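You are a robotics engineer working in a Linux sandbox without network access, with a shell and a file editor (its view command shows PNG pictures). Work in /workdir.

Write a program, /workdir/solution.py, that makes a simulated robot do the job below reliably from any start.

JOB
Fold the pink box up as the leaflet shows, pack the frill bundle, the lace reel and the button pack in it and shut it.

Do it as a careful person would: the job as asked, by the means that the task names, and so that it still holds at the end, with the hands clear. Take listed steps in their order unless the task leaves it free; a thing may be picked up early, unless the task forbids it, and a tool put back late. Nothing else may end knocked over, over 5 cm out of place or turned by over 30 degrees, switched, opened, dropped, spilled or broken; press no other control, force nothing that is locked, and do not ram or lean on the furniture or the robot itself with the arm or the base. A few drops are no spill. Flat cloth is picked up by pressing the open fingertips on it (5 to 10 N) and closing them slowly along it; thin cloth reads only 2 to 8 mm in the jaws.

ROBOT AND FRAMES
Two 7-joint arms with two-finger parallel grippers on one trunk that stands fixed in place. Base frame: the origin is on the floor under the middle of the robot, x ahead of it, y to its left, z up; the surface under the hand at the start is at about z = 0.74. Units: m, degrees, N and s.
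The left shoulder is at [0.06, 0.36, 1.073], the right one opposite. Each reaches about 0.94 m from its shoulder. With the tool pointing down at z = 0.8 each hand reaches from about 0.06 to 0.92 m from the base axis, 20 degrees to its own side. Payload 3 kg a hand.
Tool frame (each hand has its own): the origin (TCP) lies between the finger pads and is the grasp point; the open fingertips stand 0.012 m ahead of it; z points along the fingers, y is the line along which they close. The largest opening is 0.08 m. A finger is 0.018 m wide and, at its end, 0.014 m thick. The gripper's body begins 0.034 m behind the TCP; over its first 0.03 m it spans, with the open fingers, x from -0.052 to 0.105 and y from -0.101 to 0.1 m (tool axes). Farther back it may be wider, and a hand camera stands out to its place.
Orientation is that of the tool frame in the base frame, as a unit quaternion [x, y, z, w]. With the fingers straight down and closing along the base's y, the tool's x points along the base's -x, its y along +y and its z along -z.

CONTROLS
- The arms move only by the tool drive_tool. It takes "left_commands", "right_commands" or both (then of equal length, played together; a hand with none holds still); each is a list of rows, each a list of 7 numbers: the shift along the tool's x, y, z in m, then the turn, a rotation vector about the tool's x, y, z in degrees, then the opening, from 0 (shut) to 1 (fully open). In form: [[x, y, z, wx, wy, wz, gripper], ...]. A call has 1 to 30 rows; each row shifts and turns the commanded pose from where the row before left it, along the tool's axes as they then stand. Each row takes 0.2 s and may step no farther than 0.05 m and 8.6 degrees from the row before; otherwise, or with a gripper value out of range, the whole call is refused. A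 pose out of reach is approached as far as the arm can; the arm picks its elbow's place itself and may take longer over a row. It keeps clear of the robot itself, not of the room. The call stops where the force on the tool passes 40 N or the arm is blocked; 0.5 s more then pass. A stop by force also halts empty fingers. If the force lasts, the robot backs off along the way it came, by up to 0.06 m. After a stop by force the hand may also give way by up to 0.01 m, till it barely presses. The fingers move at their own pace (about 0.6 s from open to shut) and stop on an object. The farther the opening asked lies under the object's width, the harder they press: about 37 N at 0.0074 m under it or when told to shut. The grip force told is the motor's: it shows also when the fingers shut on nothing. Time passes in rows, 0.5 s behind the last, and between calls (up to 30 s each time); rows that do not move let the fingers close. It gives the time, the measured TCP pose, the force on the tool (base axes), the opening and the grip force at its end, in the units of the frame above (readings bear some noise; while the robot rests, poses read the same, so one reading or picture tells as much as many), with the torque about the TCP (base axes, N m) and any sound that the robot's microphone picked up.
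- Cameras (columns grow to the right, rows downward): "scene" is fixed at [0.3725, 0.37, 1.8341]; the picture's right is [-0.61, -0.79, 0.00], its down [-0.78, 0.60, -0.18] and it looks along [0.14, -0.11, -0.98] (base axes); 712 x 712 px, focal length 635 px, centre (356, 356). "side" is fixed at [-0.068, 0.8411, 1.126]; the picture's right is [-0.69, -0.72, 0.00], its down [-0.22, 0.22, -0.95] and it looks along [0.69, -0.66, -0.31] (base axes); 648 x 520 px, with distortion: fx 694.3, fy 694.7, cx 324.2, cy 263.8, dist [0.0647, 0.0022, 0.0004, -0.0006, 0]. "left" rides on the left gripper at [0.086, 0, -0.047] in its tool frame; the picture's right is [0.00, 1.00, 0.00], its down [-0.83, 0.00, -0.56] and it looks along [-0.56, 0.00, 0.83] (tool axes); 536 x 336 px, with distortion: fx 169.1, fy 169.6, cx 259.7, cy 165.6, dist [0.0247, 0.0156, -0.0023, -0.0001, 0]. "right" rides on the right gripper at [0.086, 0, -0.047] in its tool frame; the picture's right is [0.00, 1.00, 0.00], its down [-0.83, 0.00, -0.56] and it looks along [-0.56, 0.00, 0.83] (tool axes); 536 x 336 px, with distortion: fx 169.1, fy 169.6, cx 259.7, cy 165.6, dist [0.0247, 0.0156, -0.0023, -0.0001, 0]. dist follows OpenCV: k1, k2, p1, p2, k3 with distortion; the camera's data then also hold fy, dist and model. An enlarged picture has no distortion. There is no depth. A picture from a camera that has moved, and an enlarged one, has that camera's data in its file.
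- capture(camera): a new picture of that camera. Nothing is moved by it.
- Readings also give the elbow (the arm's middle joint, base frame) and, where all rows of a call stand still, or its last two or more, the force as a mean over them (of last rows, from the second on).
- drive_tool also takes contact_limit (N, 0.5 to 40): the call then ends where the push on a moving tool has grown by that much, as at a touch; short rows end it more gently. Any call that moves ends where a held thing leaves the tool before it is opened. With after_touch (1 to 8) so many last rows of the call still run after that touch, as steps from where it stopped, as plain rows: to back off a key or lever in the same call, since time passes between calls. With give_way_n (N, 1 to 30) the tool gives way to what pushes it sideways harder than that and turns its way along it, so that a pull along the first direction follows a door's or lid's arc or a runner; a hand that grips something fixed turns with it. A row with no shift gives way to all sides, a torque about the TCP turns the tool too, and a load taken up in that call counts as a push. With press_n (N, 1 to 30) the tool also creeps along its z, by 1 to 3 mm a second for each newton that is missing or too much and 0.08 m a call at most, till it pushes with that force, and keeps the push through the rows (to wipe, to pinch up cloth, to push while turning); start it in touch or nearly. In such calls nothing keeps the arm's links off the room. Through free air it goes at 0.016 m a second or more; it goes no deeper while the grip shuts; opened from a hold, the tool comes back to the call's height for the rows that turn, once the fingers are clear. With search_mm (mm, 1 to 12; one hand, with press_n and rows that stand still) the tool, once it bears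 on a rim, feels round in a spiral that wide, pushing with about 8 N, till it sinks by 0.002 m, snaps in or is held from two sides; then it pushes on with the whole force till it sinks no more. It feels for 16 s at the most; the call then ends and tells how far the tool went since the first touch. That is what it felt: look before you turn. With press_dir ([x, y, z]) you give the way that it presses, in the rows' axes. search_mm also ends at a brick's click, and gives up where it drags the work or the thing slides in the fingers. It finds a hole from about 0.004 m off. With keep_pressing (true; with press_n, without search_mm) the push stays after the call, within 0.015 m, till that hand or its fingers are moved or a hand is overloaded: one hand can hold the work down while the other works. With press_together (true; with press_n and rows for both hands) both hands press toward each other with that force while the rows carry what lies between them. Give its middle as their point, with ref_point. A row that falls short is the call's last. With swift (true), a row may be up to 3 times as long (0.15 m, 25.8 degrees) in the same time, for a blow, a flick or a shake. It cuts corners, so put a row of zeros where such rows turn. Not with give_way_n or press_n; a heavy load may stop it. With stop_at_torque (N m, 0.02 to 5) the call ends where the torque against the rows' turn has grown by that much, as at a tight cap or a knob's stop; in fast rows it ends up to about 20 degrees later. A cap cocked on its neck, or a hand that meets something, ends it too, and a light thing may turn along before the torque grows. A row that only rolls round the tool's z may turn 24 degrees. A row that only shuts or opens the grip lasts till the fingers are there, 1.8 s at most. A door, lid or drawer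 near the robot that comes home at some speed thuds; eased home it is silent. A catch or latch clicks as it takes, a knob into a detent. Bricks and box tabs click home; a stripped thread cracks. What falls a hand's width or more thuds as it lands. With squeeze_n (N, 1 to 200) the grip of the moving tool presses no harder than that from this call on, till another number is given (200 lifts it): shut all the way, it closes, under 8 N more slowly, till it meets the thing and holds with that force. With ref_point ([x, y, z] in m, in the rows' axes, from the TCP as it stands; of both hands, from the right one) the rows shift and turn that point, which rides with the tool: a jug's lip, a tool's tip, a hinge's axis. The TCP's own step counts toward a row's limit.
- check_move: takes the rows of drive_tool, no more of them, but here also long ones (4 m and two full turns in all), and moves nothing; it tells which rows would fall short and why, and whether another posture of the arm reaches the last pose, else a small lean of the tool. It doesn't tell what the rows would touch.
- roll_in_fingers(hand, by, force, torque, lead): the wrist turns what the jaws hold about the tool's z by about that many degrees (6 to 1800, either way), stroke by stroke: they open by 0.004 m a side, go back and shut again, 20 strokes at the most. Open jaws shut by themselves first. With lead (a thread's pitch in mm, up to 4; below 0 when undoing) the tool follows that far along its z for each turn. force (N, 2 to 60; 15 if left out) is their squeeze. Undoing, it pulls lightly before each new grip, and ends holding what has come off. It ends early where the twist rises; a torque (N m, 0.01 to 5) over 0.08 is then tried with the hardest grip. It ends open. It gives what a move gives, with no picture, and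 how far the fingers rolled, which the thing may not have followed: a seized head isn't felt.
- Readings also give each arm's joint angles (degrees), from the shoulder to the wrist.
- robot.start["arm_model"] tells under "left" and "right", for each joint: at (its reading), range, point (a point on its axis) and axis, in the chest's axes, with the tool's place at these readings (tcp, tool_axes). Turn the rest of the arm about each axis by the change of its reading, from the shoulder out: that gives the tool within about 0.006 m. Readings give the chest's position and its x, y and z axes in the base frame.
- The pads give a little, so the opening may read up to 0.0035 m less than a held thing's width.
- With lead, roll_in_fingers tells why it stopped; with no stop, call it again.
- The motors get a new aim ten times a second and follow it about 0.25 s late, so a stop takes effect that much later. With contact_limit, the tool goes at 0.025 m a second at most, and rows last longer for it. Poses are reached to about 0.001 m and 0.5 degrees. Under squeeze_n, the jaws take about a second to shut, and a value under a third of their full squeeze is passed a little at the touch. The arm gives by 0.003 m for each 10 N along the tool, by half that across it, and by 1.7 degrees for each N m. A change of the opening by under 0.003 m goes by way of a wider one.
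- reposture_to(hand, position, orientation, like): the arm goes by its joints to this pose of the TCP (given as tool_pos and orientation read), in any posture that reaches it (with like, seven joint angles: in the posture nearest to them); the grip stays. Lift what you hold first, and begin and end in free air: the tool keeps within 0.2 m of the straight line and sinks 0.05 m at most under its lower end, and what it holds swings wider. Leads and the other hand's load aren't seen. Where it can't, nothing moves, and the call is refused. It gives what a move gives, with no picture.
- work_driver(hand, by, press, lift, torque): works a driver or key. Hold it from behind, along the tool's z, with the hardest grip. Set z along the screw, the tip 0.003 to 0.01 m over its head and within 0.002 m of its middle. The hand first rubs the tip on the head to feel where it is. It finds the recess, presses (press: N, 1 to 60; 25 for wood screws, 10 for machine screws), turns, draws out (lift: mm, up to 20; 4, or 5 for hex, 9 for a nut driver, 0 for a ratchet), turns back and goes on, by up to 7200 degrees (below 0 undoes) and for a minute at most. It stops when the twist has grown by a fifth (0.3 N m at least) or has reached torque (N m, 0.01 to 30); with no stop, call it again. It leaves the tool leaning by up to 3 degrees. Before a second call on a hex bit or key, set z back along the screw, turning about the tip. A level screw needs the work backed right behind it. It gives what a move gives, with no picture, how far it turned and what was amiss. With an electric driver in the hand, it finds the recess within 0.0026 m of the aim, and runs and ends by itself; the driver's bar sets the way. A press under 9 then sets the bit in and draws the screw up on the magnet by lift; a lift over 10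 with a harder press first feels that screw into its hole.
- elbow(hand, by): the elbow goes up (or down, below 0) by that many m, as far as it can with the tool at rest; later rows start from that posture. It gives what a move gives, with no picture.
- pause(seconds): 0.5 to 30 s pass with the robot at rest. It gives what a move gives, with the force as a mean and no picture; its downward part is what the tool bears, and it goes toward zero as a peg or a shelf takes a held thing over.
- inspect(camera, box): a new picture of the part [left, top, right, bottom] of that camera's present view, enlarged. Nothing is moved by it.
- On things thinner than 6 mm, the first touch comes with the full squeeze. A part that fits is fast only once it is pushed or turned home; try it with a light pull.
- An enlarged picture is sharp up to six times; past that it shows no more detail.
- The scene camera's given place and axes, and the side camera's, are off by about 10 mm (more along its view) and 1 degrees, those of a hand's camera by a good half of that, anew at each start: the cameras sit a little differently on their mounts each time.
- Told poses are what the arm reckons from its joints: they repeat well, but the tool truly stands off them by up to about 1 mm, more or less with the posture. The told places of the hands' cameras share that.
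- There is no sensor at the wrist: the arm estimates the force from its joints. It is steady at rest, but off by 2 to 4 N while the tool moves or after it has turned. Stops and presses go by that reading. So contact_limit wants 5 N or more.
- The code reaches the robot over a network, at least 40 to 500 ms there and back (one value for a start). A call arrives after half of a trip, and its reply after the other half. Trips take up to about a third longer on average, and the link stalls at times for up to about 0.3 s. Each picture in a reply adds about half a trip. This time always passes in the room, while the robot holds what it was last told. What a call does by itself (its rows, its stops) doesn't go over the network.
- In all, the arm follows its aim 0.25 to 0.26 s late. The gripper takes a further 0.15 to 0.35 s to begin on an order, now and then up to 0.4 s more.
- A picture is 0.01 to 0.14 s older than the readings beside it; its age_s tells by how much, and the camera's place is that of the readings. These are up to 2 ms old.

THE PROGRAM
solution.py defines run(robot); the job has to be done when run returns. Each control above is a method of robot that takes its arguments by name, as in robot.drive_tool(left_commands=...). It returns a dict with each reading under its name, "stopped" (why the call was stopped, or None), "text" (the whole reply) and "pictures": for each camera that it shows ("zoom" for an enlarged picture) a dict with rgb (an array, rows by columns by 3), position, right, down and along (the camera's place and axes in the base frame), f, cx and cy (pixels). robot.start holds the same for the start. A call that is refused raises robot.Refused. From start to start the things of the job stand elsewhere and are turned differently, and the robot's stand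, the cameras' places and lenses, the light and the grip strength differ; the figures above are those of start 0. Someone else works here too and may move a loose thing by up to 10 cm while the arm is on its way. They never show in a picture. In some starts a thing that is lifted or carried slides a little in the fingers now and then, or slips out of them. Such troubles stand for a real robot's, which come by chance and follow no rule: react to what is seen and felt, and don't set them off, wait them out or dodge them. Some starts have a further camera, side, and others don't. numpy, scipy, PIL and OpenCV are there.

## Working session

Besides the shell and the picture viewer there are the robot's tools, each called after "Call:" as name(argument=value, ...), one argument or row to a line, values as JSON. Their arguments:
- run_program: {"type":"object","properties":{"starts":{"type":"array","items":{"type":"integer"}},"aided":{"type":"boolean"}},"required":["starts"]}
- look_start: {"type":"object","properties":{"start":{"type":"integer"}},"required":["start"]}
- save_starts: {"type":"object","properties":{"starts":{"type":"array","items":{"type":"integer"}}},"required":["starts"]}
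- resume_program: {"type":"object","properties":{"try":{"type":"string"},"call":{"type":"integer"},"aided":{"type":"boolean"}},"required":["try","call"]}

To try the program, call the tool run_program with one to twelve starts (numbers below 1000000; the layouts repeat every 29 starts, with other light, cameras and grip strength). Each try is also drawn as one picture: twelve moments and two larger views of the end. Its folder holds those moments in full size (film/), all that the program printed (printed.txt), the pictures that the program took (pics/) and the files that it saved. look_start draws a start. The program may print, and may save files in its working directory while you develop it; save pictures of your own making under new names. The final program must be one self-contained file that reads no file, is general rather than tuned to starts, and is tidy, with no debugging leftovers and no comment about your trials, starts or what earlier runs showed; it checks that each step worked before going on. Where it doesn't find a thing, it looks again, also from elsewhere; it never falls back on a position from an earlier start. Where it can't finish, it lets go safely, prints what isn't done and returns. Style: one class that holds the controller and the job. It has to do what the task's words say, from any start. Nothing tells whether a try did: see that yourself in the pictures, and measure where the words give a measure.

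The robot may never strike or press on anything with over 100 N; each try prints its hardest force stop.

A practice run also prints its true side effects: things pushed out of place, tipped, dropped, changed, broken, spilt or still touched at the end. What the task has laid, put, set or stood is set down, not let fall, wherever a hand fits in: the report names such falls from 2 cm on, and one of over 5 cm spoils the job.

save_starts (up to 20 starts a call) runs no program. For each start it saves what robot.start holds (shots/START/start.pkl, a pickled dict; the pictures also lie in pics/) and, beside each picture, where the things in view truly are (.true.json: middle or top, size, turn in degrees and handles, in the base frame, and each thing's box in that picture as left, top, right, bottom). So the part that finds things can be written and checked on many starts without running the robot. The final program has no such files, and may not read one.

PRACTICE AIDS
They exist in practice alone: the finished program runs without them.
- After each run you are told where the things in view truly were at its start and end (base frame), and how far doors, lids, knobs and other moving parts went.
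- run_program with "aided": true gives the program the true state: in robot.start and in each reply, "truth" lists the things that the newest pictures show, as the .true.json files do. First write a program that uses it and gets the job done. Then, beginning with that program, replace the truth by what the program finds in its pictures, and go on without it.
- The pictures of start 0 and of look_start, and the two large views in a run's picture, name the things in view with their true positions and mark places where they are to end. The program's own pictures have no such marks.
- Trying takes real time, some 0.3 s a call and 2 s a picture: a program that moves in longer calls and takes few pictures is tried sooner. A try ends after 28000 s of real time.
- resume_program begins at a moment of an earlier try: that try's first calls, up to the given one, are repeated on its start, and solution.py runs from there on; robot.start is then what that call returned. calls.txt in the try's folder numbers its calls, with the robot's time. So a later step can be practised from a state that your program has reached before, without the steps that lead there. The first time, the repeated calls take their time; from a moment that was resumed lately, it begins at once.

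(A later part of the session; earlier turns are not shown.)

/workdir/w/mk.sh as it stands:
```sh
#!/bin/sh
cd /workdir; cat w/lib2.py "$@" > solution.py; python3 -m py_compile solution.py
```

```bash
cd /workdir; cat f/e_items.py f/f_fold.py; cat f/dev.py f/mk.sh f/m1.py
```

```text
    # ---------------------------------------------------------------- carrying the items

    @staticmethod
    def hover(place, camera, height, gap=None):
        """Fingertips down over a place on the table, the hand camera toward the given heading."""
        return tool_pose(vec(place[0], place[1], TABLE + height), -EZ, vec(*heading(camera), 0), gap)

    def arm_for(self, name):
        return FRONT if self.items[name][1] * self.side_of(FRONT) > 0 else LID

    def easy_heading(self, arm, camera):
        """Of a heading for the hand camera and its opposite, the one that suits the arm's wrist."""
        easy = 170 if self.hand[arm] == 'left' else 220
        return easy + wrap(camera - easy, 180)

    def others(self, name):
        return np.any([self.item_cells(other) for other in ITEMS if other != name], axis=0)

    def grasp_heading(self, name):
        """Where the hand camera is to point so that the jaws close across the item with room for the fingers."""
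        place, (length, width) = self.items[name], ITEMS[name]
        if length != width:
            return self.easy_heading(self.arm_for(name), place[2])
        room = np.minimum(self.clearance(self.others(name)), self.clearance(~self.bare & self.table) + 5)
        fingers = oblong(2 * HALF_PAD, 110)
        return max((self.easy_heading(self.arm_for(name), camera) for camera in (180, 210, 150, 240, 120, 270)),
                   key=lambda camera: room[self.footprint(fingers, (*place[:2], camera))].min(initial=15))

    def close_in(self, name):
        """Brings the open fingers just over an item, looking again on the way down, and follows it if it moves."""
        height = 130
        for _ in range(12):
            arm, place, camera = self.arm_for(name), self.items[name], self.grasp_heading(name)
            rise = self.lifted(arm, height)
            self.move(arm, *rise, self.hover(place, camera, height, 80), still=3, step=40)
            found = self.find_item(name, [self.take(self.hand[arm])], self.spots_around(place, height, 7))
            if found is None and height == 130:
                self.seek(name)
                continue
            steady = found is not None and np.linalg.norm(found[:2] - place[:2]) < (20 if height == 130 else 8)
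            if found is not None:
                self.items[name] = found
            if steady and height < 130:
                return arm
            height = 50 if steady else 130
        raise RuntimeError(f'the {name} does not lie where it is seen')

    def pick(self, name):
        """Takes an item in the nearer hand and lifts it a little; returns the arm."""
        arm, width = self.close_in(name), ITEMS[name][1]
        place, camera = self.items[name], self.grasp_heading(name)
        self.move(arm, self.hover(place, camera, 30, min(80, width + 26)), still=1)
        self.move(arm, self.hover(place, camera, GRASP_HEIGHT), contact_limit=8)
        if self.tip(arm)[2] > GRASP_HEIGHT + 5:
            raise RuntimeError(f'a finger came down on the {name}')
        self.grip(arm, width - 14, width + 5, squeeze_n=25)
        self.move(arm, self.hover(place, camera, 42), step=15)
        self.check_hold(arm, name)
        return arm

    def check_hold(self, arm, name):
        if self.gap(arm) < ITEMS[name][1] - 16:
            raise RuntimeError(f'the {name} slipped from the fingers')

    def set_down(self, arm, name, place, camera, floor=0):
        """Lowers the held item till it rests on a floor that high, and lets go of it."""
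        self.check_hold(arm, name)
        self.move(arm, self.hover(place, camera, floor + GRASP_HEIGHT - 1), contact_limit=8)
        rested = self.tip(arm)[2] < floor + GRASP_HEIGHT + 11
        self.items[name] = vec(place[0], place[1], camera)
        if rested:
            self.move(arm, self.shifted(arm, gap=self.gap(arm) + 9), still=3, squeeze_n=200)
        self.move(arm, self.hover(place, camera, 90), step=15)
        return rested

    def free_spot(self, name, zone):
        """The x, y and yaw, outside the zone and on the item's side, that is near and has the most room."""
        side, (length, width) = np.sign(self.items[name][1]), ITEMS[name]
        others = self.others(name)
        reach = np.linalg.norm(MAP[..., :2] - (SHOULDER[0], side * SHOULDER[1]), axis=2)
        best = np.inf, None
        for yaw, order in ((0, 1), (90, -1)):
            def lack(blocked, wanted, fingers=0):
                size = np.round(vec(length, width + 2 * fingers)[::order] / CELL).astype(int)
                return np.maximum(wanted - ndimage.minimum_filter(self.clearance(blocked), size), 0)

            cost = (np.linalg.norm(MAP[..., :2] - self.items[name][:2], axis=2) + 20 * lack(zone, 20) + 300 * lack(zone, 5)
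                    + 8 * lack(others, 50) + 1000 * lack(others, 5, 25) + 1000 * lack(~self.bare, 10, 25)
                    + 3 * lack(~self.bare, 60) + 4 * np.maximum(np.abs(reach - 500) - 130, 0)
                    + 1e5 * (MAP[..., 1] * side < 0))
            if cost.min() < best[0]:
                best = cost.min(), vec(*MAP.reshape(-1, 3)[cost.argmin(), :2], yaw)
        return best[1]

    def set_aside(self, name, zone):
        spot = self.free_spot(name, zone)
        arm = self.pick(name)
        camera = self.easy_heading(arm, spot[2])
        self.move(arm, self.hover(spot, camera, 42), step=25, swing=6)
        if not self.set_down(arm, name, spot, camera):
            raise RuntimeError(f'the {name} met something as it was set aside')

    # ---------------------------------------------------------------- bringing the blank within reach

    def plan_places(self):
        """Where the box is to lie for each part of the work: clear of the table's edge and of what stands behind."""
        behind = ~self.bare & self.table & (np.abs(MAP[..., 1]) < 280) & (MAP[..., 0] > self.edge + 250)
        limit = MAP[behind.sum(axis=1) * CELL > 80, 0, 0].min(initial=900)
        first, later = (max(min(470, limit - room), self.edge + 120, 400) for room in (250, 200))
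        side, yaw = self.side_of(FRONT), self.place[2] - wrap(self.place[2], 180)
        self.places = {'sides': vec(first, 80 * side, yaw), 'ears': vec(later, 40 * side, yaw),
                       'lid': vec(later, (180 - 0.8 * max(later - 470, 0)) * side, yaw)}

    def clear_way(self):
        """Sets aside the items that lie where the blank will be slid or folded."""
        goal = self.places['sides']
        zone = self.footprint(vec(*WORK_AREA) * (1, self.side_of(FRONT)), (goal[0], 0, 0))
        for part in np.linspace(0, 1, 9):
            zone |= self.footprint(BLANK_AREA, self.place + part * (goal - self.place))
        for name in ITEMS:
            if (self.item_cells(name) & zone).any():
                self.attempt(self.set_aside, name, zone)

    def slide_blank(self):
        """Clamps the flat blank between the hands and slides it square in front of the robot."""
        self.look()
        goal, ends = self.places['sides'], {FRONT: -196.3 - HALF_PAD, LID: 331.5 + HALF_PAD}

        def at(arm, height, clear=12):
            return self.pose((0, ends[arm] + arm * clear, height), camera=arm * EY, gap=80)

        self.move_pair(lambda arm: [at(arm, 90), at(arm, 25)])
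        heights = self.feel_table(at)
        self.move_pair(lambda arm: [at(arm, heights[arm], clear) for clear in (9, 6, 4, 3, 2, 1, 0, -1)], still=1)
        self.carry(ARMS, goal)
        self.move_pair(lambda arm: [at(arm, heights[arm], 8)], step=4)
        self.look()
        if np.linalg.norm(self.place[:2] - goal[:2]) > 25 or abs(wrap(self.place[2] - goal[2])) > 6:
            raise RuntimeError('the blank did not follow the hands')

    # ---------------------------------------------------------------- side walls and their ears

    def start_sides(self):
        """Pushes on the edges of both side walls at once, so that they rise from the table."""
        def at(arm, angle, radius, rise=0):
            return self.pose((arm * (101.5 + HALF_PAD + radius * cos(angle)), arm * 25, heights[arm] + rise + radius * sin(angle)))

        heights = {arm: 0 for arm in ARMS}
        self.move_both([self.pose((-170, -25, 150), gap=80)], [self.pose((190, 110, 200), gap=80)])
        self.move_pair(lambda arm: [at(arm, 0, 60, 60), at(arm, 0, 60, 15)])
        heights = self.feel_table(lambda arm, height: at(arm, 0, 60, height))
        self.move_pair(lambda arm: [at(arm, 0, 46)], step=1.5)
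        self.move_pair(lambda arm: [at(arm, angle, 46 - max(0, angle - 64) / 5) for angle in range(8, 81, 8)])
        self.wait(4)
        self.move_pair(lambda arm: [at(arm, *stop) for stop in ((65, 48), (50, 54), (35, 62), (35, 75, 80))], step=20)
        self.move_both([self.pose((-170, -90, 170))], [self.pose((170, 190, 190))])
        walls = [('side', side) for side in SIDES]
        self.expect(dict.fromkeys(walls, 44))
        self.look(*walls)
        if min(map(self.angle, walls)) < 28:
            raise RuntimeError('the side walls did not rise')

    def on_side(self, arm, side, angle, radius, y=0, lean=0, gap=None):
        """The jaws astride a side wall that stands at angle, their tips radius from its crease."""
        up = vec(side * cos(angle), 0, sin(angle))
        return self.pose(vec(side * 101.5, y, HALF_CARD) + radius * up, -up * cos(lean) - arm * EY * sin(lean), arm * EY, gap)

    def grip_side(self, arm, side, angle, radius, y=0, lean=0):
        self.move(arm, self.on_side(arm, side, 90, 110, y, lean, 44), self.on_side(arm, side, angle, 70, y, lean))
        self.move(arm, self.on_side(arm, side, angle, radius, y, lean), step=15)
        self.grip(arm, 1, 6)

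    def crease_side(self, side):
        """Bends a side wall so far over that it springs back to nearly upright."""
        arm, wall = side, ('side', side)
        start = max(54, self.angle(wall))
        self.grip_side(arm, side, start, 39)
        self.move(arm, *(self.on_side(arm, side, angle, 39) for angle in np.linspace(start, 132, 13)))
        self.wait(10)
        self.move(arm, *(self.on_side(arm, side, angle, 39) for angle in np.linspace(125, 80, 8)))
        self.expect({wall: 77})
        if side == FAR:
            self.carry([arm], self.places['ears'], 2)
        self.let_go(arm)
        self.look(wall)
        if self.angle(wall) < 68:
            raise RuntimeError('a side wall did not stay up')

    def fold_ear(self, side, arm):
        """One hand holds the side wall while the other sweeps the ear at its own end inward."""
        ear = 'ear', side, arm

        def at(angle, rise=0):
            along, behind = vec(-side * sin(angle), arm * cos(angle)), vec(side * cos(angle), arm * sin(angle))
            finger = HALF_CARD + FINGER * abs(behind[0]) + HALF_PAD * abs(behind[1])
            place = vec(side * (101.5 + 38 * cos(85)), arm * 78.3) + 40 * along + finger * behind
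            return self.pose((*place, 35 + rise), -EZ - arm * EY * sin(10), arm * EY, 0)

        self.move(arm, self.pose((side * 100, arm * 160, 130), camera=arm * EY, gap=0))
        self.grip_side(-arm, side, 85, 36, -arm * 55, 22)
        self.move(arm, at(-12, 70), at(-12), step=30)
        self.move(arm, *map(at, np.linspace(0, 145, 11)), step=12)
        self.wait(4)
        self.move(arm, *map(at, np.linspace(130, 65, 5)), at(65, 70), step=20)
        self.let_go(-arm)
        self.expect({ear: 83})
        self.look(ear)
        if self.angle(ear) < 55:
            raise RuntimeError('an ear did not stay folded')

    # ---------------------------------------------------------------- the front wall

    def on_front(self, gap, height, lean=0, opening=None):
        """The jaws astride the front wall, the outer finger against it."""
        y, z = vec(-83, height) + gap / 2 * heading(lean)
        return self.pose((-20, y, z), vec(0, sin(lean), -cos(lean)), gap=gap if opening is None else opening)

    def roll_front(self):
        """Raises the front wall and rolls the inner wall over the ears till its tabs click into the base."""
        def pushing(corner, lean):
            y, z = corner - (FINGER + 18) * heading(lean)
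            return self.pose((-20, y, z), vec(0, sin(lean), -cos(lean)), gap=36)

        def raising(angle, clear=0, rise=0):
            lean = np.interp(angle, (0, 60, 100), (30, 25, 15))
            out, up = leading_corner(angle, lean, 109.7, 15)
            return pushing(vec(-81.5 - out - clear, HALF_CARD + up + rise), lean)

        def rolling(angle, radius):
            out, up = 6.8 * heading(45 + angle / 2) + radius * heading(angle) + HALF_CARD * underside(angle)
            return pushing(vec(-81.5 - out, 53 + HALF_CARD + up), np.interp(angle, (100, 170), (15, 0)))

        def tilted(pose, part=1):
            return self.pitched(pose, -14 * part, (0, 81.5, 0))

        self.grip_side(LID, NEAR, 82, 36, 45, 12)
        hold, parts = self.on_side(LID, NEAR, 90, 36, 45, 12), np.linspace(0, 1, 9)[1:]
        self.move(LID, hold)
        self.move(LID, tilted(hold), swing=3)
        self.move(FRONT, tilted(raising(0, 20, 80)), tilted(raising(0, 20)), step=30)
        self.move(FRONT, tilted(raising(0)), step=8)
        self.move_both([tilted(raising(42 * part), 1 - part) for part in parts], [tilted(hold, 1 - part) for part in parts])
        self.move(FRONT, *map(raising, np.linspace(42, 96, 10)))
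        self.move(FRONT, *map(rolling, np.linspace(105, 175, 8), np.linspace(35, 27, 8)), step=8)
        self.move(FRONT, self.pose((-20, -72, 57)), self.pose((-20, -72, 46)),
                  self.pose((-20, -66, 40)), self.pose((-20, -66, 25)), step=4)
        self.clicks = 0
        self.move(FRONT, self.on_front(32, 22), self.on_front(28, 18), self.on_front(24, 14), still=3)
        self.move(FRONT, self.on_front(14, 14, opening=0), still=4)
        for _ in range(3):
            if self.clicks < 2:
                self.move(FRONT, self.on_front(12, 14, 10, 0), swing=4)
                self.move(FRONT, self.on_front(10, 14, -8, 0), self.on_front(10, 14, 0, 0), swing=4)
        self.move(FRONT, self.on_front(10, 14, 0, 0))
        self.expect({'front wall': 90, 'wall top': 90, 'inner wall': 90, ('side', FAR): 89, ('side', NEAR): 89})
        if self.clicks < 2 or not 7 < self.gap(FRONT) < 11:
            raise RuntimeError("the inner wall's tabs did not click home")
        self.let_go(LID)
        self.move(LID, self.pose((0, 260, 200), camera=EY))
        self.carry([FRONT], self.places['lid'], 2)
        self.let_go(FRONT)
        self.look()

    # ---------------------------------------------------------------- the job

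    def attempt(self, step, *arguments):
        """Runs a step, and again from a fresh look if it fails."""
        for tries_left in (3, 2, 1, 0):
            try:
                return step(*arguments)
            except RuntimeError as trouble:
                if not tries_left:
                    raise
                print(f'{trouble}; trying again.')
                self.withdraw()
                self.look(*CREASES)

    def prepare(self):
        self.map_table(self.survey())
        self.plan_places()

    def steps(self):
        return [(self.prepare,), (self.clear_way,), (self.slide_blank,), (self.start_sides,),
                (self.crease_side, FAR), (self.crease_side, NEAR),
                *((self.fold_ear, side, arm) for side in SIDES for arm in (LID, FRONT)),
                (self.roll_front,)]

import pickle, base64, traceback
np.set_printoptions(precision=1, suppress=True, linewidth=200)
SHORT={'front wall':'fw','wall top':'wt','inner wall':'iw','back wall':'bw','lid':'lid','flap':'fl'}
def short(n): return SHORT.get(n) or n[0][0]+'FN'[n[1]>0]+('fb'[n[2]>0] if len(n)>2 else '')
class Proxy:
    def __init__(s,r): s.r=r; s.start=r.start; s.n=0; s.T={}; s.fresh=set(); s.Refused=r.Refused; s.upd(r.start)
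    def upd(s,o):
        t=o.get('truth'); s.fresh=set()
        for x in (t['things'] if isinstance(t,dict) else t or []): s.T[x['name']]=x; s.fresh.add(x['name'])
    def __getattr__(s,k):
        f=getattr(s.r,k)
        def g(**kw):
            s.n+=1; o=f(**kw); s.upd(o); s.last=o; return o
        return g
class Dev(BoxPacker):
    verbose=False; guided=False; tag=''
    def __init__(s,robot,state=None):
        p=Proxy(robot)
        if 'left_tool_pos' not in p.start: p.start=p.pause(seconds=0.5)
        super().__init__(p); s.log=[]; s.snaps={}; s.notes=[]
        if state: s.__dict__.update(pickle.loads(base64.b64decode(state)))
    def snap(s,k):
        s.snaps[k]=(s.robot.n,pickle.dumps({a:v for a,v in s.__dict__.items() if a not in('robot','reading','log','snaps','notes','verbose','guided','tag')}))
    def take(s,camera):
        v=super().take(camera); p=dict(s.robot.last['pictures'][camera]); p.pop('rgb')
        s.log.append(dict(tag=s.tag,cam=camera,pic=p,truth=s.robot.last.get('truth'),box=s.box.copy(),items=dict(s.items),hand=dict(s.hand),white=dict(s.white),mounts={k:m.copy() for k,m in s.mounts.items()},
            reading={k:x for k,x in s.reading.items() if k not in('pictures','truth','arm_model')}))
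        return v
    def tname(s,n):
        if isinstance(n,str): return 'pink box '+{'flap':'lid flap'}.get(n,n)
        lr='right' if n[1]*s.side_of(FRONT)>0 else 'left'
        return 'pink box '+lr+{'side':' side','wing':' lid wing'}.get(n[0],' '+('back' if n[-1]>0 else 'front')+' ear')
    def true(s):
        T=s.robot.T
        if 'pink box' not in T: return None
        b=T['pink box']; a=b['yaw']
        for m,n in (('pink box back wall','pink box front wall'),('pink box right side','pink box left side')):
            if m in s.robot.fresh and n in s.robot.fresh:
                v=np.array(T[m]['pivot'])-T[n]['pivot']; a=np.degrees(np.arctan2(v[1],v[0]))-(0 if 'side' in m else 90); break
        return vec(b['centre'][0]*1000,b['centre'][1]*1000,s.box[2]+wrap(a-s.box[2]),*[T.get(s.tname(n),{}).get('now',np.nan) for n in CREASES])
    def angles(s):
        t=s.true()
        if t is None: return ''
        d=s.axes.T@(vec(*t[:2],TABLE)-s.origin)
        return ' '.join(f'{short(n)}={a:.0f}' for n,a in zip(CREASES,t[3:]) if abs(a)>1.5)+f" |{d[0]:.0f},{d[1]:.0f} y{wrap(t[2]-s.place[2]):.0f} t{s.robot.T['pink box']['tilt']:.0f}"
    def find_box(s,views,loose):
        s.log[-1]['loose']=list(loose); ok=super().find_box(views,loose); t=s.true()
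        if t is None: print(f'  look {s.share:.2f}',s.box[:3],' '.join(f'{short(n)}={s.angle(n):.0f}' for n in loose)); return ok
        e=s.box-t; bad=np.abs(e[:2]).max()>2.5 or abs(e[2])>1.2 or not ok
        off=' '.join(f'{short(n)}={a:.0f}/{b:.0f}' for n,a,b in zip(CREASES,s.box[3:],t[3:]) if n in loose and len(loose)<5 or abs(a-b)>(20 if n[0]=='ear' else 8))
        if s.verbose or bad or s.share<0.93 or np.abs(e[:2]).max()>1.5 or any(abs(x)>6 for n,x in zip(CREASES,e[3:]) if n in loose): print(f"  look {s.share:.2f} e{e[:3]} {off}",'BAD'*int(bad))
        if s.guided and (bad or np.nanmax(np.abs(e[3:]))>10): s.box=np.where(np.isnan(t),s.box,t); s.set_frame(t[:3]); return True
        return ok
    def find_item(s,name,views,spots):
        f=super().find_item(name,views,spots); T=s.robot.T.get(name); s.log[-1].setdefault('sought',[]).append(name)
        if f is None: print(f'  {name[:5]} none {s.score:.2f}')
        elif T:
            e=np.r_[f[:2]-np.multiply(T['centre'][:2],1000),wrap(f[2]-T['yaw'],180)*(name!='lace reel')]
            if s.verbose or np.abs(e[:2]).max()>2.5 or abs(e[2])>4: print(f"  {name[:5]} z{views[0]['position'][2]-TABLE:.0f} {s.score:.2f} e{e}")
        return f
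    def show(s,tag):
        f=lambda v:','.join('%.0f'%x for x in v).replace('-0,','0,')
        print(f'  {tag}:',*[f"{'FL'[a>0]}({f(s.tip(a))}) F({f(s.force(a))}) g{s.gap(a):.1f}" for a in ARMS],s.angles())
    def move_both(s,front,lid,**kw):
        try: super().move_both(front,lid,**kw)
        except RuntimeError: s.show(f'STOP {s.robot.n}'); print('   ',[l[:150] for l in s.reading['text'].split('\n') if 'short' in l][:1]); raise
        ex=[l[:90] for l in s.reading['text'].split('\n') if 'heard' in l and 'click' not in l]
        if ex: print('  ',s.robot.n,ex)
        if s.verbose: s.show(s.robot.n)
    def zoom(s,cam='side',p=(0,0,40),half=200):
        s.cams=getattr(s,'cams',{})
        if cam not in s.cams:
            c=dict(s.robot.capture(camera=cam)['pictures'][cam]); c['size']=c.pop('rgb').shape[:2]; s.cams[cam]=c; s.log.append(None)
        c=s.cams[cam]; q=(s.origin+s.axes@vec(*p))/1000-c['position']; z=q@c['along']
        u=q@c['right']/z*c['f']+c['cx']; v=q@c['down']/z*c['f']+c['cy']; d=half/1000/z*c['f']; H,W=c['size']; e=d*H/W
        s.robot.inspect(camera=cam,box=[int(max(0,u-d)),int(max(0,v-e)),int(min(W,u+d)),int(min(H,v+e))]); s.log.append(None)
    def play(s,first=0,last=99,tries=True):
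        try:
            for k,(f,*a) in list(enumerate(s.steps()))[first:last]:
                s.snap(k); s.tag=f.__name__; print(k,f.__name__[:6],end='; ')
                s.attempt(f,*a) if tries and k>1 else f(*a)
            s.snap(k+1)
        except RuntimeError as e: print('FAILED',e)
        except Exception: traceback.print_exc()
        s.done()
    def done(s):
        print('t',s.reading['t'],'calls',s.robot.n,'bench',[p[0] for p in getattr(s,'places',{}).values()],s.angles()); pickle.dump(s.log,open('log.pkl','wb')); pickle.dump(s.snaps,open('snaps.pkl','wb'))
#!/bin/sh
# usage: f/mk.sh main.py [run_prefix step]
cd /workdir; cat f/a_head.py f/a2_model.py f/b_motion.py f/c_vision.py f/d_survey.py f/e_items.py f/f_fold.py $(ls f/g_*.py 2>/dev/null) f/dev.py > solution.py
if [ -n "$2" ]; then python3 - "$2" "$3" >> solution.py <<'P'
import sys,glob,pickle,base64
r=glob.glob('/workdir/runs/%s*'%sys.argv[1])[0]; k=sys.argv[2]; k=int(k) if k.isdigit() else k
n,s=pickle.load(open(r+'/snaps.pkl','rb'))[k]
print('STATE=%r'%base64.b64encode(s)); print(r,'call',n,file=sys.stderr)
P
else echo "STATE=None" >> solution.py; fi
cat $1 >> solution.py; python3 -m py_compile solution.py
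def run(robot):
    d=Dev(robot,STATE); d.guided=True; d.play(tries=False)
```

```bash
cd /workdir; cat w/flap.py w/lid.py w/close.py w/close2.py w/close3.py; cat f/m2.py
```

```text
def flap2(d,look):
    piv=(0,-83,0); hold=wall_grip(d)
    def K(th,zc,g=None,r=14):
        cy=-83+np.sqrt(370.7**2-zc**2)
        return d.P((20,cy+r*cos(th),1.33+zc+r*sin(th)),V(0,-cos(th),-sin(th)),EX,g)
    d.go('pitch',F=[pitched(d,hold,10,piv)],turn=3)
    d.go(L=[K(45,130,72,90),K(45,48,72,60)]); look()
    d.go('in',L=[K(45,48)],step=15); look()
    d.go('pinch',L=[K(45,48,0)],still=3); look()
    ks=np.linspace(0,1,7)[1:]
    d.go('level',F=[pitched(d,hold,10*(1-k),piv) for k in ks],L=[K(45+30*k,48*(1-k)) for k in ks]); look()
    d.go('over',L=[K(t,0) for t in (82,89,96,103,108)]); d.wait(6)
    d.go('back',L=[K(t,0) for t in (100,92,84,76,68,62)])
    d.go(L=[K(62,0,20)],still=2); d.go('off',L=[K(62,0,20,70),K(62,100,20,70)])
def wall_grip(d,z=14,g=None,dy=0,X=-20): return d.P((X,-78.1+dy,z),DN,EX,g)
def flap(d,look):
    def P(th,r,dz=0,lean=0): return d.P((0,287.7+9*cos(lean)+r*cos(th),1+dz+r*sin(th)-9*sin(lean)),V(0,-sin(lean),-cos(lean)),EY,80)
    d.go(L=[P(0,51,100),P(0,51,10)]); d.go(L=[P(0,51)],step=3)
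    d.go('sq',L=[P(0,41)],F=[wall_grip(d,dy=3)],step=1.5)
    ths=list(range(8,97,8))
    d.go('flap',L=[P(t,np.interp(t,[0,90],[41,40.5])) for t in ths],F=[wall_grip(d,dy=np.interp(t,[40,80],[3,0])) for t in ths]); look()
    d.wait(5)
    d.go('rel',L=[P(80,41),P(62,44),P(45,52),P(40,60),P(40,60,100)],step=20)
def wings(d,look):
    def P(s,th,r,dz=0): return d.P((s*(106.2+r*cos(th)),226,1+dz+r*sin(th)),g=36)
    def both(seq,tag='',**kw): return d.go(tag,F=[P(-1,*q) for q in seq],L=[P(1,*q) for q in seq],**kw)
    both([(0,50,130)]); both([(0,50,10)]); both([(0,50)],step=3); both([(0,39.3)],'sq',step=1.5)
    both([(a,39.3+a/80) for a in range(8,81,8)],'arc'); look(); d.wait(4)
    both([(65,42),(50,47),(35,54),(35,60,110)],'rel',step=20)
    d.go(L=[d.P((100,350,200),DN,EY,0)],F=[d.P((-50,100,150),DN,-EY,80)]); d.truebox()
    if min(d.now('Rw'),d.now('Lw'))<33: return
    d.go(F=[d.P((0,145,70),DN,-EY),d.P((0,145,8),DN,-EY)],step=25); d.go('press',F=[d.P((0,145,-3.5),DN,-EY)],step=1.5)
    for s in (1,-1):
        def Q(th,out=0,dz=0):
            c=corner(th,0,43.6,10); return d.P((s*(97.2+c[0]+14+out),250,1.33+c[1]+dz),DN-EY*sin(8),EY,0)
        d.go(L=[Q(38,8,90),Q(38,8)],step=30)
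        d.go('swept',L=[Q(t) for t in np.linspace(38,150,12)],step=10); d.wait(8)
        d.go('back',L=[Q(t) for t in np.linspace(135,70,5)]+[Q(70,0,80)],step=25)
    look(); d.go(F=[d.here('F',(0,0,120))])
U=lambda a:V(cos(a),sin(a)); N=lambda a:V(sin(a),-cos(a))
def fold(b,l): return V(81.5,1.33)+53.2*U(b)+153*U(b+l)
def rear(d,c,lean,G,X=20):
    c=c+(14+G/2)*V(cos(lean),-sin(lean))
    return d.P((X,c[0],c[1]),V(0,-sin(lean),-cos(lean)),EX,G)
def on_flap(d,b,l,G,r=20,out=0,dz=0,f=58):
    a=b+l+f
    return rear(d,fold(b,l)+r*U(a)+1.33*N(a)+V(out,dz),np.interp(b+l,[40,105],[25,10]),G)
def hold_front(d):
    d.go(F=[wall_grip(d,120,36,X=-40),wall_grip(d,70,X=-40)]); d.go(F=[wall_grip(d,30,X=-40)],step=20); d.go('hold',F=[d.here('F',g=0)])
def raise_back(d,look):
    d.truebox(); hold_front(d)
    d.go(L=[on_flap(d,0,0,0,20,14,120),on_flap(d,0,0,0,20,14)],step=30); d.go(L=[on_flap(d,0,0,0,20,3)],step=5)
    d.go('raise',L=[on_flap(d,b,min(b/2,16),0) for b in np.linspace(3,90,20)]); look(); d.wait(6)
    d.go('back',L=[on_flap(d,b,l,0) for b,l in ((80,10),(70,5),(60,0),(50,0),(40,0))])
def close(d,look):
    G=68
    d.go(L=[on_flap(d,38,0,G)],still=4)
    d.go('upright',L=[on_flap(d,b,l,G,10) for b,l in ((50,0),(60,4),(70,8),(80,12),(90,18))],step=15)
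    d.go(F=[d.here('F',g=30)]); d.go(F=[d.here('F',(0,0,35)),d.P((-20,-200,130),DN,EX),tuck(d,-150,120)])
    def on_fold(l):
        K=fold(90,l); return rear(d,V(K[0]-9,K[1]+1.5+max(0,9*np.tan(np.radians(32-l)))),0,G)
    d.go('down',L=[on_fold(l) for l in range(24,61,4)],step=12); look()
    def on_lid(s,al,lean):
        c=V(81.5,54.53)+s*U(180-al)+1.33*N(180-al)
        return rear(d,c+14*V(-cos(lean),sin(lean)),lean,G)
    def straddle(al):
        B=V(83.3,42); p=V(81.5,54.53)+1.33*N(180-al); u=U(180-al); q=p-B
        s=-q@u+np.sqrt((q@u)**2-q@q+G*G); v=p+s*u-B
        return on_lid(s,al,np.degrees(np.arctan2(v[1],-v[0])))
    lead=lambda s,lean:rear(d,V(81.5,54.53)+s*U(150)+1.33*N(150),lean,G)
    d.go('slide',L=[lead(148,4)]+[lead(s,np.interp(s,[70,140],[29,6])) for s in range(140,69,-10)]+[straddle(30)],step=10,turn=4); look()
    d.go(F=[tuck(d,-105,104)],step=20)
    d.go('tuck',F=[tuck(d,y,z) for y,z in ((-88,102),(-80,94),(-72,87),(-64,82))],step=5); look()
    seq=((27,-64,75),(24,-64,68),(21,-65,66),(18,-67,66),(16,-68,66),(13.5,-69,66))
    d.go('enter',L=[straddle(a) for a,_,_ in seq],F=[tuck(d,y,z) for _,y,z in seq]); look()
    d.go(F=[tuck(d,-80,68),tuck(d,-150,120)],step=15)
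    d.go('shut',L=[straddle(a) for a in (10,7,4,1,-1.5)]); d.wait(8,'held')
    d.go('off',L=[d.here('L',(0,5,3)),d.here('L',(0,20,100))],step=10); look()
    d.wait(30,'30s')
def tuck(d,y,z,lean=25): return d.P((0,y-9*cos(lean),z-9*sin(lean)),V(0,sin(lean),-cos(lean)),-EY,60)
XL=-10
def tuck(d,y,z,lean=35,g=70): return d.P((0,y-9*cos(lean),z-9*sin(lean)),V(0,sin(lean),-cos(lean)),-EY,g)
def press_top(d):
    d.go(F=[tuck(d,-100,140),tuck(d,-66,75)],step=30); d.go('top',F=[tuck(d,-66,60)],step=2)
def rear(d,c,lean,G,X=XL):
    c=c+(14+G/2)*V(cos(lean),-sin(lean))
    return d.P((X,c[0],c[1]),V(0,-sin(lean),-cos(lean)),EX,G)
def raise_back(d,look):
    d.truebox(); press_top(d)
    d.go(L=[on_flap(d,0,0,0,20,70,120),on_flap(d,0,0,0,20,30)],step=30); d.go(L=[on_flap(d,0,0,0,20,3)],step=8)
    d.go('raise',L=[on_flap(d,b,min(b/2,12),0) for b in np.linspace(3,88,20)]); look(); d.wait(6)
    print(d.last['left_joint angles'],d.last['right_joint angles'])
    d.go('back',L=[on_flap(d,b,l,0) for b,l in ((80,10),(70,5),(60,0),(50,0),(40,0))]+[on_flap(d,40,0,0,20,50)])
    d.truebox()
def close(d,look):
    G=68
    def on_back(b,l,s=128,out=0):
        c=V(81.5,1.33)+53.2*U(b)+s*U(b+l)+(1.33+out)*N(b+l)
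        return rear(d,c,np.interp(180-b-l,[30,50,90,135],[20,28,40,58]),np.interp(b,[55,80],[0,G]))
    d.go(L=[on_back(42,0,out=40),on_back(42,0,out=10)],step=25)
    d.go('upright',L=[on_back(b,l) for b,l in ((48,0),(54,1),(60,3),(66,5),(72,8),(78,11),(84,15),(88,20),(90,26),(90,32))],step=15); look()
    d.go('stop',F=[tuck(d,-66,66),tuck(d,-83,55),tuck(d,-83,44)],step=6)
    d.go('down',L=[on_back(90,l) for l in range(36,58,3)],step=12); look()
    d.go(F=[tuck(d,-115,50)],L=[on_back(90,60),on_back(90,63)],step=12)
    def on_lid(s,al,lean):
        c=V(81.5,54.53)+s*U(180-al)+1.33*N(180-al)
        return rear(d,c+14*V(-cos(lean),sin(lean)),lean,G)
    def straddle(al):
        B=V(83.3,42); p=V(81.5,54.53)+1.33*N(180-al); u=U(180-al); q=p-B
        s=-q@u+np.sqrt((q@u)**2-q@q+G*G); v=p+s*u-B
        return on_lid(s,al,np.degrees(np.arctan2(v[1],-v[0])))
    lead=lambda s,lean:rear(d,V(81.5,54.53)+s*U(153)+1.33*N(153),lean,G)
    d.go('slide',L=[lead(s,np.interp(s,[70,128],[26,20])) for s in np.linspace(118,70,6)]+[straddle(27)],step=10,turn=4); look()
    d.go(F=[tuck(d,-115,100),tuck(d,-100,104)],step=20)
    d.go('tuck',F=[tuck(d,y,z) for y,z in ((-88,100),(-80,94),(-72,88),(-64,82))],step=5); look()
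    seq=((24,-64,75),(21,-65,71),(18,-66,69),(16,-67,69),(13.5,-68,69))
    d.go('enter',L=[straddle(a) for a,_,_ in seq],F=[tuck(d,y,z) for _,y,z in seq]); look()
    d.go(F=[tuck(d,-80,71),tuck(d,-150,120)],step=15)
    d.go('shut',L=[straddle(a) for a in (10,7,4,1,-1.5)]); d.wait(8,'held')
    d.go('off',L=[d.here('L',(0,5,3)),d.here('L',(0,20,100))],step=10); look()
    d.wait(30,'30s')
def close(d,look):
    G=68
    def jaws(c,lean,g,at):
        c=c+at*V(cos(lean),-sin(lean))
        return d.P((XL,c[0],c[1]),V(0,-sin(lean),-cos(lean)),EX,g)
    def vee(b,l,out=0):
        a=b+l; g=np.interp(a,[50,100],[72,50])
        return jaws(fold(b,l)-28*U(a)+(1.33+out)*N(a),min(58,150-a),g,-g/2)
    d.go(L=[vee(42,0,50),vee(42,0,10)],step=25)
    d.go('upright',L=[vee(b,l) for b,l in ((48,0),(54,1),(60,3),(66,5),(72,8),(78,11),(84,14),(88,17),(90,22))],step=15); look()
    d.go('free',F=[tuck(d,-66,72),tuck(d,-130,100),tuck(d,-230,130)],step=35)
    d.go('down',L=[vee(90,l) for l in np.linspace(26,68,11)],step=12); look()
    lid=lambda s,al=22,dy=0:V(81.5+dy,54.53)+s*U(180-al)+1.33*N(180-al)
    def straddle(al,dy=8):
        B=V(83.3+dy,42); p=lid(0,al,dy); u=U(180-al); q=p-B
        s=-q@u+np.sqrt((q@u)**2-q@q+G*G); v=p+s*u-B
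        return jaws(B,np.degrees(np.arctan2(v[1],-v[0])),G,-G/2)
    d.go('lean',L=[jaws(lid(125),22,50,-25),jaws(lid(111),40,50,-39)],step=10,turn=6)
    d.go('back',L=[jaws(lid(60),40,50,-39)],step=10)
    d.go('swap',L=[jaws(lid(60),22,50,-39),jaws(lid(138),18,50,39)],step=10,turn=4)
    d.go('slide',L=[jaws(lid(74),18,G,G/2+14),straddle(21)],step=10,turn=4); look()
    T=lambda y,z:tuck(d,y+8,z)
    d.go(F=[T(-130,102)],step=20)
    d.go('tuck',F=[T(y,z) for y,z in ((-100,102),(-88,95),(-78,86),(-66,80))],step=5); look()
    seq=((19,-66,76),(17,-67,72),(15,-67,69),(13,-68,69),(11,-69,69))
    d.go('enter',L=[straddle(a) for a,_,_ in seq],F=[T(y,z) for _,y,z in seq]); look()
    d.go('away',F=[T(-85,72),T(-110,110)],step=15)
    d.go('shut',L=[straddle(a) for a in (8,5,2,0)])
    d.go(F=[T(-45,100),T(-45,75)],step=15); d.go('press',F=[T(-45,63)],step=3); d.wait(8,'held')
    d.go('off',L=[d.here('L',(0,5,3)),d.here('L',(0,20,100))],step=10)
    d.go('off',F=[T(-45,80),T(-100,150)],step=15); look()
    d.wait(30,'30s')
def run(robot):
    d=Dev(robot,STATE); d.verbose=True; d.look()
    ends = {FRONT: -194.4 - HALF_PAD, LID: 332 + HALF_PAD}
    at=lambda arm,height,clear=12: d.pose((0, ends[arm] + arm * clear, height), camera=arm * EY, gap=80)
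    try:
        d.move_pair(lambda arm: [at(arm, 90), at(arm, 25)]); h=d.feel_table(at); print(h)
        for c in (8,5,3,2,1,0,-1): d.move_pair(lambda arm: [at(arm, h[arm], c)], step=2.5, still=2); print(d.tip(-1),d.tip(1),d.reading['right_joint angles'])
    except RuntimeError as e: print(e)
```

```bash
cd /workdir; cat w/lib.py w/lib2.py | head -150; cat w/v.py; ls runs | tail -20
```

```text
import numpy as np, pickle
from scipy.spatial.transform import Rotation as Rot
from PIL import Image
np.set_printoptions(precision=1, suppress=True, linewidth=200)
def rx(a): return Rot.from_euler('x',a,degrees=True).as_matrix()
def ry(a): return Rot.from_euler('y',a,degrees=True).as_matrix()
def rz(a): return Rot.from_euler('z',a,degrees=True).as_matrix()
DOWN=np.diag([1.,-1,-1])   # tool x = +X box
SH={'right side':'Rs','left side':'Ls','right front ear':'Rfe','left front ear':'Lfe','right back ear':'Rbe','left back ear':'Lbe','front wall':'fw','wall top':'wt','inner wall':'iw','back wall':'bw','lid':'lid','lid flap':'flap','right lid wing':'Rw','left lid wing':'Lw'}
class Dev:
    def __init__(s, robot, box=None):
        s.r=robot; s.last=robot.start; s.n=0
        s.cmd={}; s.g={}
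        for h in ('left','right'):
            s.sync(h); s.g[h]=min(1,max(0,s.last[h+'_finger_gap']/0.08))
        s.T={}
        s.upd(robot.start)
        if box: s.setbox(*box)
    def upd(s,r):
        t=r.get('truth')
        s.fresh=set()
        if t:
            for th in (t['things'] if isinstance(t,dict) else t):
                s.T[th['name']]=th; s.fresh.add(th['name'])
    def setbox(s,x,y,yaw):
        s.o=np.array([x,y,0.74]); s.B=rz(yaw)
    def sync(s,h):
        s.cmd[h]=(np.array(s.last[h+'_tool_pos']),Rot.from_quat(s.last[h+'_orientation']).as_matrix())
    def W(s,p,R,tip=(0,0,12)):
        R=s.B@R
        return s.o+(s.B@np.array(p,float)-R@np.array(tip,float))/1000, R
    def tip(s,h,tip=(0,0,12)):
        p=np.array(s.last[h+'_tool_pos']);R=Rot.from_quat(s.last[h+'_orientation']).as_matrix()
        return s.B.T@((p-s.o)*1000+R@np.array(tip,float))
    def rows(s,h,wps,step,turn):
        p,R=s.cmd[h]; g=s.g[h]; out=[]
        for w in wps:
            q,Q=w[0],w[1]; g2=w[2] if len(w)>2 and w[2] is not None else g
            rv=Rot.from_matrix(R.T@Q).as_rotvec(degrees=True)
            n=max(1,int(np.ceil(max(np.linalg.norm(q-p)*1000/step,np.linalg.norm(rv)/turn)-1e-6)))
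            for i in range(1,n+1):
                out.append((p+(q-p)*i/n,R@Rot.from_rotvec(rv*i/n,degrees=True).as_matrix(),g2))
            p,R,g=q,Q,g2
        return out
    def go(s,left=None,right=None,step=45,turn=8,tag='',still=0,quiet=False,**kw):
        P={h:s.rows(h,w,step,turn) for h,w in (('left',left),('right',right)) if w}
        n=max(len(v) for v in P.values())+still
        for v in P.values(): v+= [v[-1]]*(n-len(v))
        for i in range(0,n,30):
            a={}
            for h,v in P.items():
                p,R=s.cmd[h]; rows=[]
                for q,Q,g in v[i:i+30]:
                    rows.append([float(x) for x in (*(R.T@(q-p)),*Rot.from_matrix(R.T@Q).as_rotvec(degrees=True),g)]); p,R=q,Q
                s.cmd[h]=(p,R); s.g[h]=g; a[h+'_commands']=rows
            s.last=s.r.drive_tool(**a,**kw); s.upd(s.last); s.n+=1
            known=('t:','left_','right_','chest','left joints','right joints','stop')
            ex=[l for l in s.last['text'].split('\n') if not l.startswith(known)]
            if ex: print('   !!',' / '.join(ex)[:400])
            if any('short' in l for l in ex):
                for h in P: s.sync(h)
                break
            if s.last['stopped'] or 'press_n' in kw:
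                for h in P: s.sync(h)
                if s.last['stopped']: break
        if not quiet: s.show(tag,list(P))
        return s.last
    def ang(s):
        o=' '.join(f"{v}={s.T['pink box '+k]['now']:.0f}" for k,v in SH.items() if 'pink box '+k in s.fresh and abs(s.T['pink box '+k]['now'])>0.4)
        if 'pink box' in s.fresh:
            b=s.T['pink box']; d=s.B.T@(np.array(b['centre'])-s.o)*1000
            o+=f" |box {d[0]:.0f},{d[1]:.0f},{d[2]:.0f} y{b['yaw']:.0f} t{b['tilt']:.0f}"
        return o
    def show(s,tag,hs=('left','right')):
        r=s.last; o=f"{s.n} {tag}:"
        for h in hs:
            e=s.B.T@(np.array(r[h+'_tool_pos'])-s.cmd[h][0])*1000
            o+=f" {h[0].upper()}{s.tip(h)} e{e} F{s.B.T@np.array(r[h+'_contact_force'])} g{r[h+'_finger_gap']*1000:.1f}"
        ex={k:v for k,v in r.items() if not k.startswith(('left','right','chest')) and k not in ('text','t','truth','pictures','stopped','taken') and not k.startswith('stop')}
        print(' '.join(o.split()).replace('[ ','['),s.ang(),(r['stopped'] or '')[:75])
    def zoom(s,cam,p,half,name=None):
        if not hasattr(s,'cams'): s.cams={}
        if cam not in s.cams or cam in ('left','right'):
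            c=s.r.start.get('pictures',{}).get(cam) if cam in ('scene','side') else None
            if c is None: c=s.r.capture(camera=cam)['pictures'][cam]; s.n+=1
            s.cams[cam]=c
        c=s.cams[cam]; q=s.o+s.B@np.array(p,float)/1000-c['position']; z=q@c['along']
        u=q@c['right']/z*c['f']+c['cx']; v=q@c['down']/z*c['f']+c['cy']; d=half/1000/z*c['f']
        H,Wd=c['rgb'].shape[:2]; e=d*H/Wd
        r=s.r.inspect(camera=cam,box=[int(max(0,u-d)),int(max(0,v-e)),int(min(Wd,u+d)),int(min(H,v+e))]); s.upd(r); s.n+=1
        return r['pictures']['zoom']
def truebox(d):
    T=d.T; b=T['pink box']; a=b['yaw']
    for m,n in (('pink box lid','pink box front wall'),('pink box back wall','pink box front wall'),('pink box right side','pink box left side')):
        if m in d.fresh and n in d.fresh and abs(T[m]['now'])<100:
            v=np.array(T[m]['pivot'])-T[n]['pivot']; a=np.degrees(np.arctan2(v[1],v[0]))-(0 if 'side' in m else 90); break
    d.setbox(b['centre'][0],b['centre'][1],a); print('box at',d.o.round(4).tolist(),round(a%360,1))
def frame(z,x):
    z=np.array(z,float);z/=np.linalg.norm(z);x=np.array(x,float);x=x-z*(x@z);x/=np.linalg.norm(x)
    return np.column_stack([x,np.cross(z,x),z])
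def now(d,k):
    return d.T['pink box '+{v:k for k,v in SH.items()}[k]]['now']
def rebox(d):
    b=d.T['pink box']; y0=np.degrees(np.arctan2(d.B[1,0],d.B[0,0])); dy=(b['yaw']-y0+180)%360-180
    d.setbox(b['centre'][0],b['centre'][1],y0+(dy if abs(dy)>0.8 else 0))
def sideW(d,s,th,r=36,y=0,cam=1,dz=0):
    a=np.radians(th); u=np.array([s*np.cos(a),0,np.sin(a)])
    return d.W(np.array([s*101.5,y,1.33+dz])+r*u,frame(-u,(0,cam,0)))
def squeeze(d,top=64,r0=46):
    def P(s,th,r,beta,y,dz=0):
        a=np.radians(th)
        return d.W((s*(101.5+r*np.cos(a)),y,1.0+dz+r*np.sin(a)),ry(s*beta)@DOWN,(-9*s,0,12))
    def both(seq,**kw):
        d.go(left=[P(-1,*q[:3],-25,*q[3:]) for q in seq],right=[P(1,*q[:3],25,*q[3:]) for q in seq],**kw)
    d.go(left=[d.W((-165,-25,150),DOWN)],right=[d.W((200,100,200),DOWN)],quiet=True)
    both([(0,58,0,60),(0,58,0,10)],quiet=True)
    both([(0,58,0,0)],step=3,quiet=True)
    both([(0,r0,0,0)],step=1.5,tag='squeeze')
    both([(a,r0-max(0,a-64)/5,0) for a in range(8,top+1,8)],tag='arc')
    both([(top-15,48,0),(top-30,54,0),(top-45,62,0),(top-45,75,0,60)],step=20,tag='rel')
import numpy as np, pickle
from scipy.spatial.transform import Rotation as Rot
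np.set_printoptions(precision=1, suppress=True, linewidth=200)
def sin(a): return np.sin(np.radians(a))
def cos(a): return np.cos(np.radians(a))
def V(*a): return np.array(a,float)
def rot(axis,a): return Rot.from_rotvec(np.array(axis,float)*a,degrees=True).as_matrix()
SH={'right side':'Rs','left side':'Ls','right front ear':'Rfe','left front ear':'Lfe','right back ear':'Rbe','left back ear':'Lbe','front wall':'fw','wall top':'wt','inner wall':'iw','back wall':'bw','lid':'lid','lid flap':'flap','right lid wing':'Rw','left lid wing':'Lw'}
DN=V(0,0,-1); EX=V(1,0,0); EY=V(0,1,0); EZ=V(0,0,1)
class Dev:
    def __init__(s, robot):
        s.r=robot; s.last=robot.start; s.n=0; s.cmd={}; s.g={}; s.T={}; s.fresh=set(); s.cams={}
        if 'left_tool_pos' not in s.last: s.last=robot.pause(seconds=0.5)
        for h in ('left','right'):
            s.sync(h); s.g[h]=s.last[h+'_finger_gap']*1000
            if s.last[h+'_finger_force']>10: s.g[h]=0
        s.upd(s.last); s.arm={'F':'left','L':'right'}
    def upd(s,r):
        t=r.get('truth'); s.fresh=set()
        for th in (t['things'] if isinstance(t,dict) else t or []):
            s.T[th['name']]=th; s.fresh.add(th['name'])
    def setbox(s,x,y,yaw):
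        s.o=V(x,y,0.74); s.yaw=yaw; s.B=rot(EZ,yaw)
    def truebox(s,look=True):
        if look: s.upd(s.r.capture(camera='scene'))
        T=s.T; b=T['pink box']; a=b['yaw']
        for m,n in (('pink box back wall','pink box front wall'),('pink box right side','pink box left side')):
            if m in s.fresh and n in s.fresh:
                v=np.array(T[m]['pivot'])-T[n]['pivot']; a=np.degrees(np.arctan2(v[1],v[0]))-(0 if 'side' in m else 90); break
        s.setbox(b['centre'][0],b['centre'][1],a); print('box at',s.o[:2].round(4).tolist(),round(a%360,1),s.ang())
import sys,glob,os
from PIL import Image,ImageDraw
a=sys.argv[1:]+[None]*5
run=sorted(glob.glob('/workdir/runs/*'))[-1] if a[0] in (None,'-') else glob.glob('/workdir/runs/%s*'%a[0])[0]
cols=int(a[1] or 2); W=int(a[2] or 500)
fs=sorted(glob.glob(run+'/pics/*.png'))
if not os.environ.get('ALL'): fs=[f for f in fs if 'zoom' in f]
fs=fs[int(a[3] or 0):int(a[4]) if a[4] else None]
ims=[Image.open(f).convert('RGB') for f in fs]; ims=[i.resize((W,i.height*W//i.width)) for i in ims]
rows=[ims[i:i+cols] for i in range(0,len(ims),cols)]
M=Image.new('RGB',(W*min(cols,len(ims)),sum(max(i.height for i in r) for r in rows))); y=0;k=0
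for r in rows:
    for j,i in enumerate(r):
        M.paste(i,(j*W,y)); ImageDraw.Draw(M).text((j*W+3,y+2),os.path.basename(fs[k])[:-4],fill=(255,255,0)); k+=1
    y+=max(i.height for i in r)
M.save('/workdir/w/v.png'); print(run,len(fs))
032_start10
032_start15
033_start0
033_start15
033_start17
033_start2
033_start20
033_start25
033_start28
033_start6
033_start8
033_start9
034_start28
035_start0
035_start15
035_start20
035_start9
036_start0
037_start20
037_start9
```

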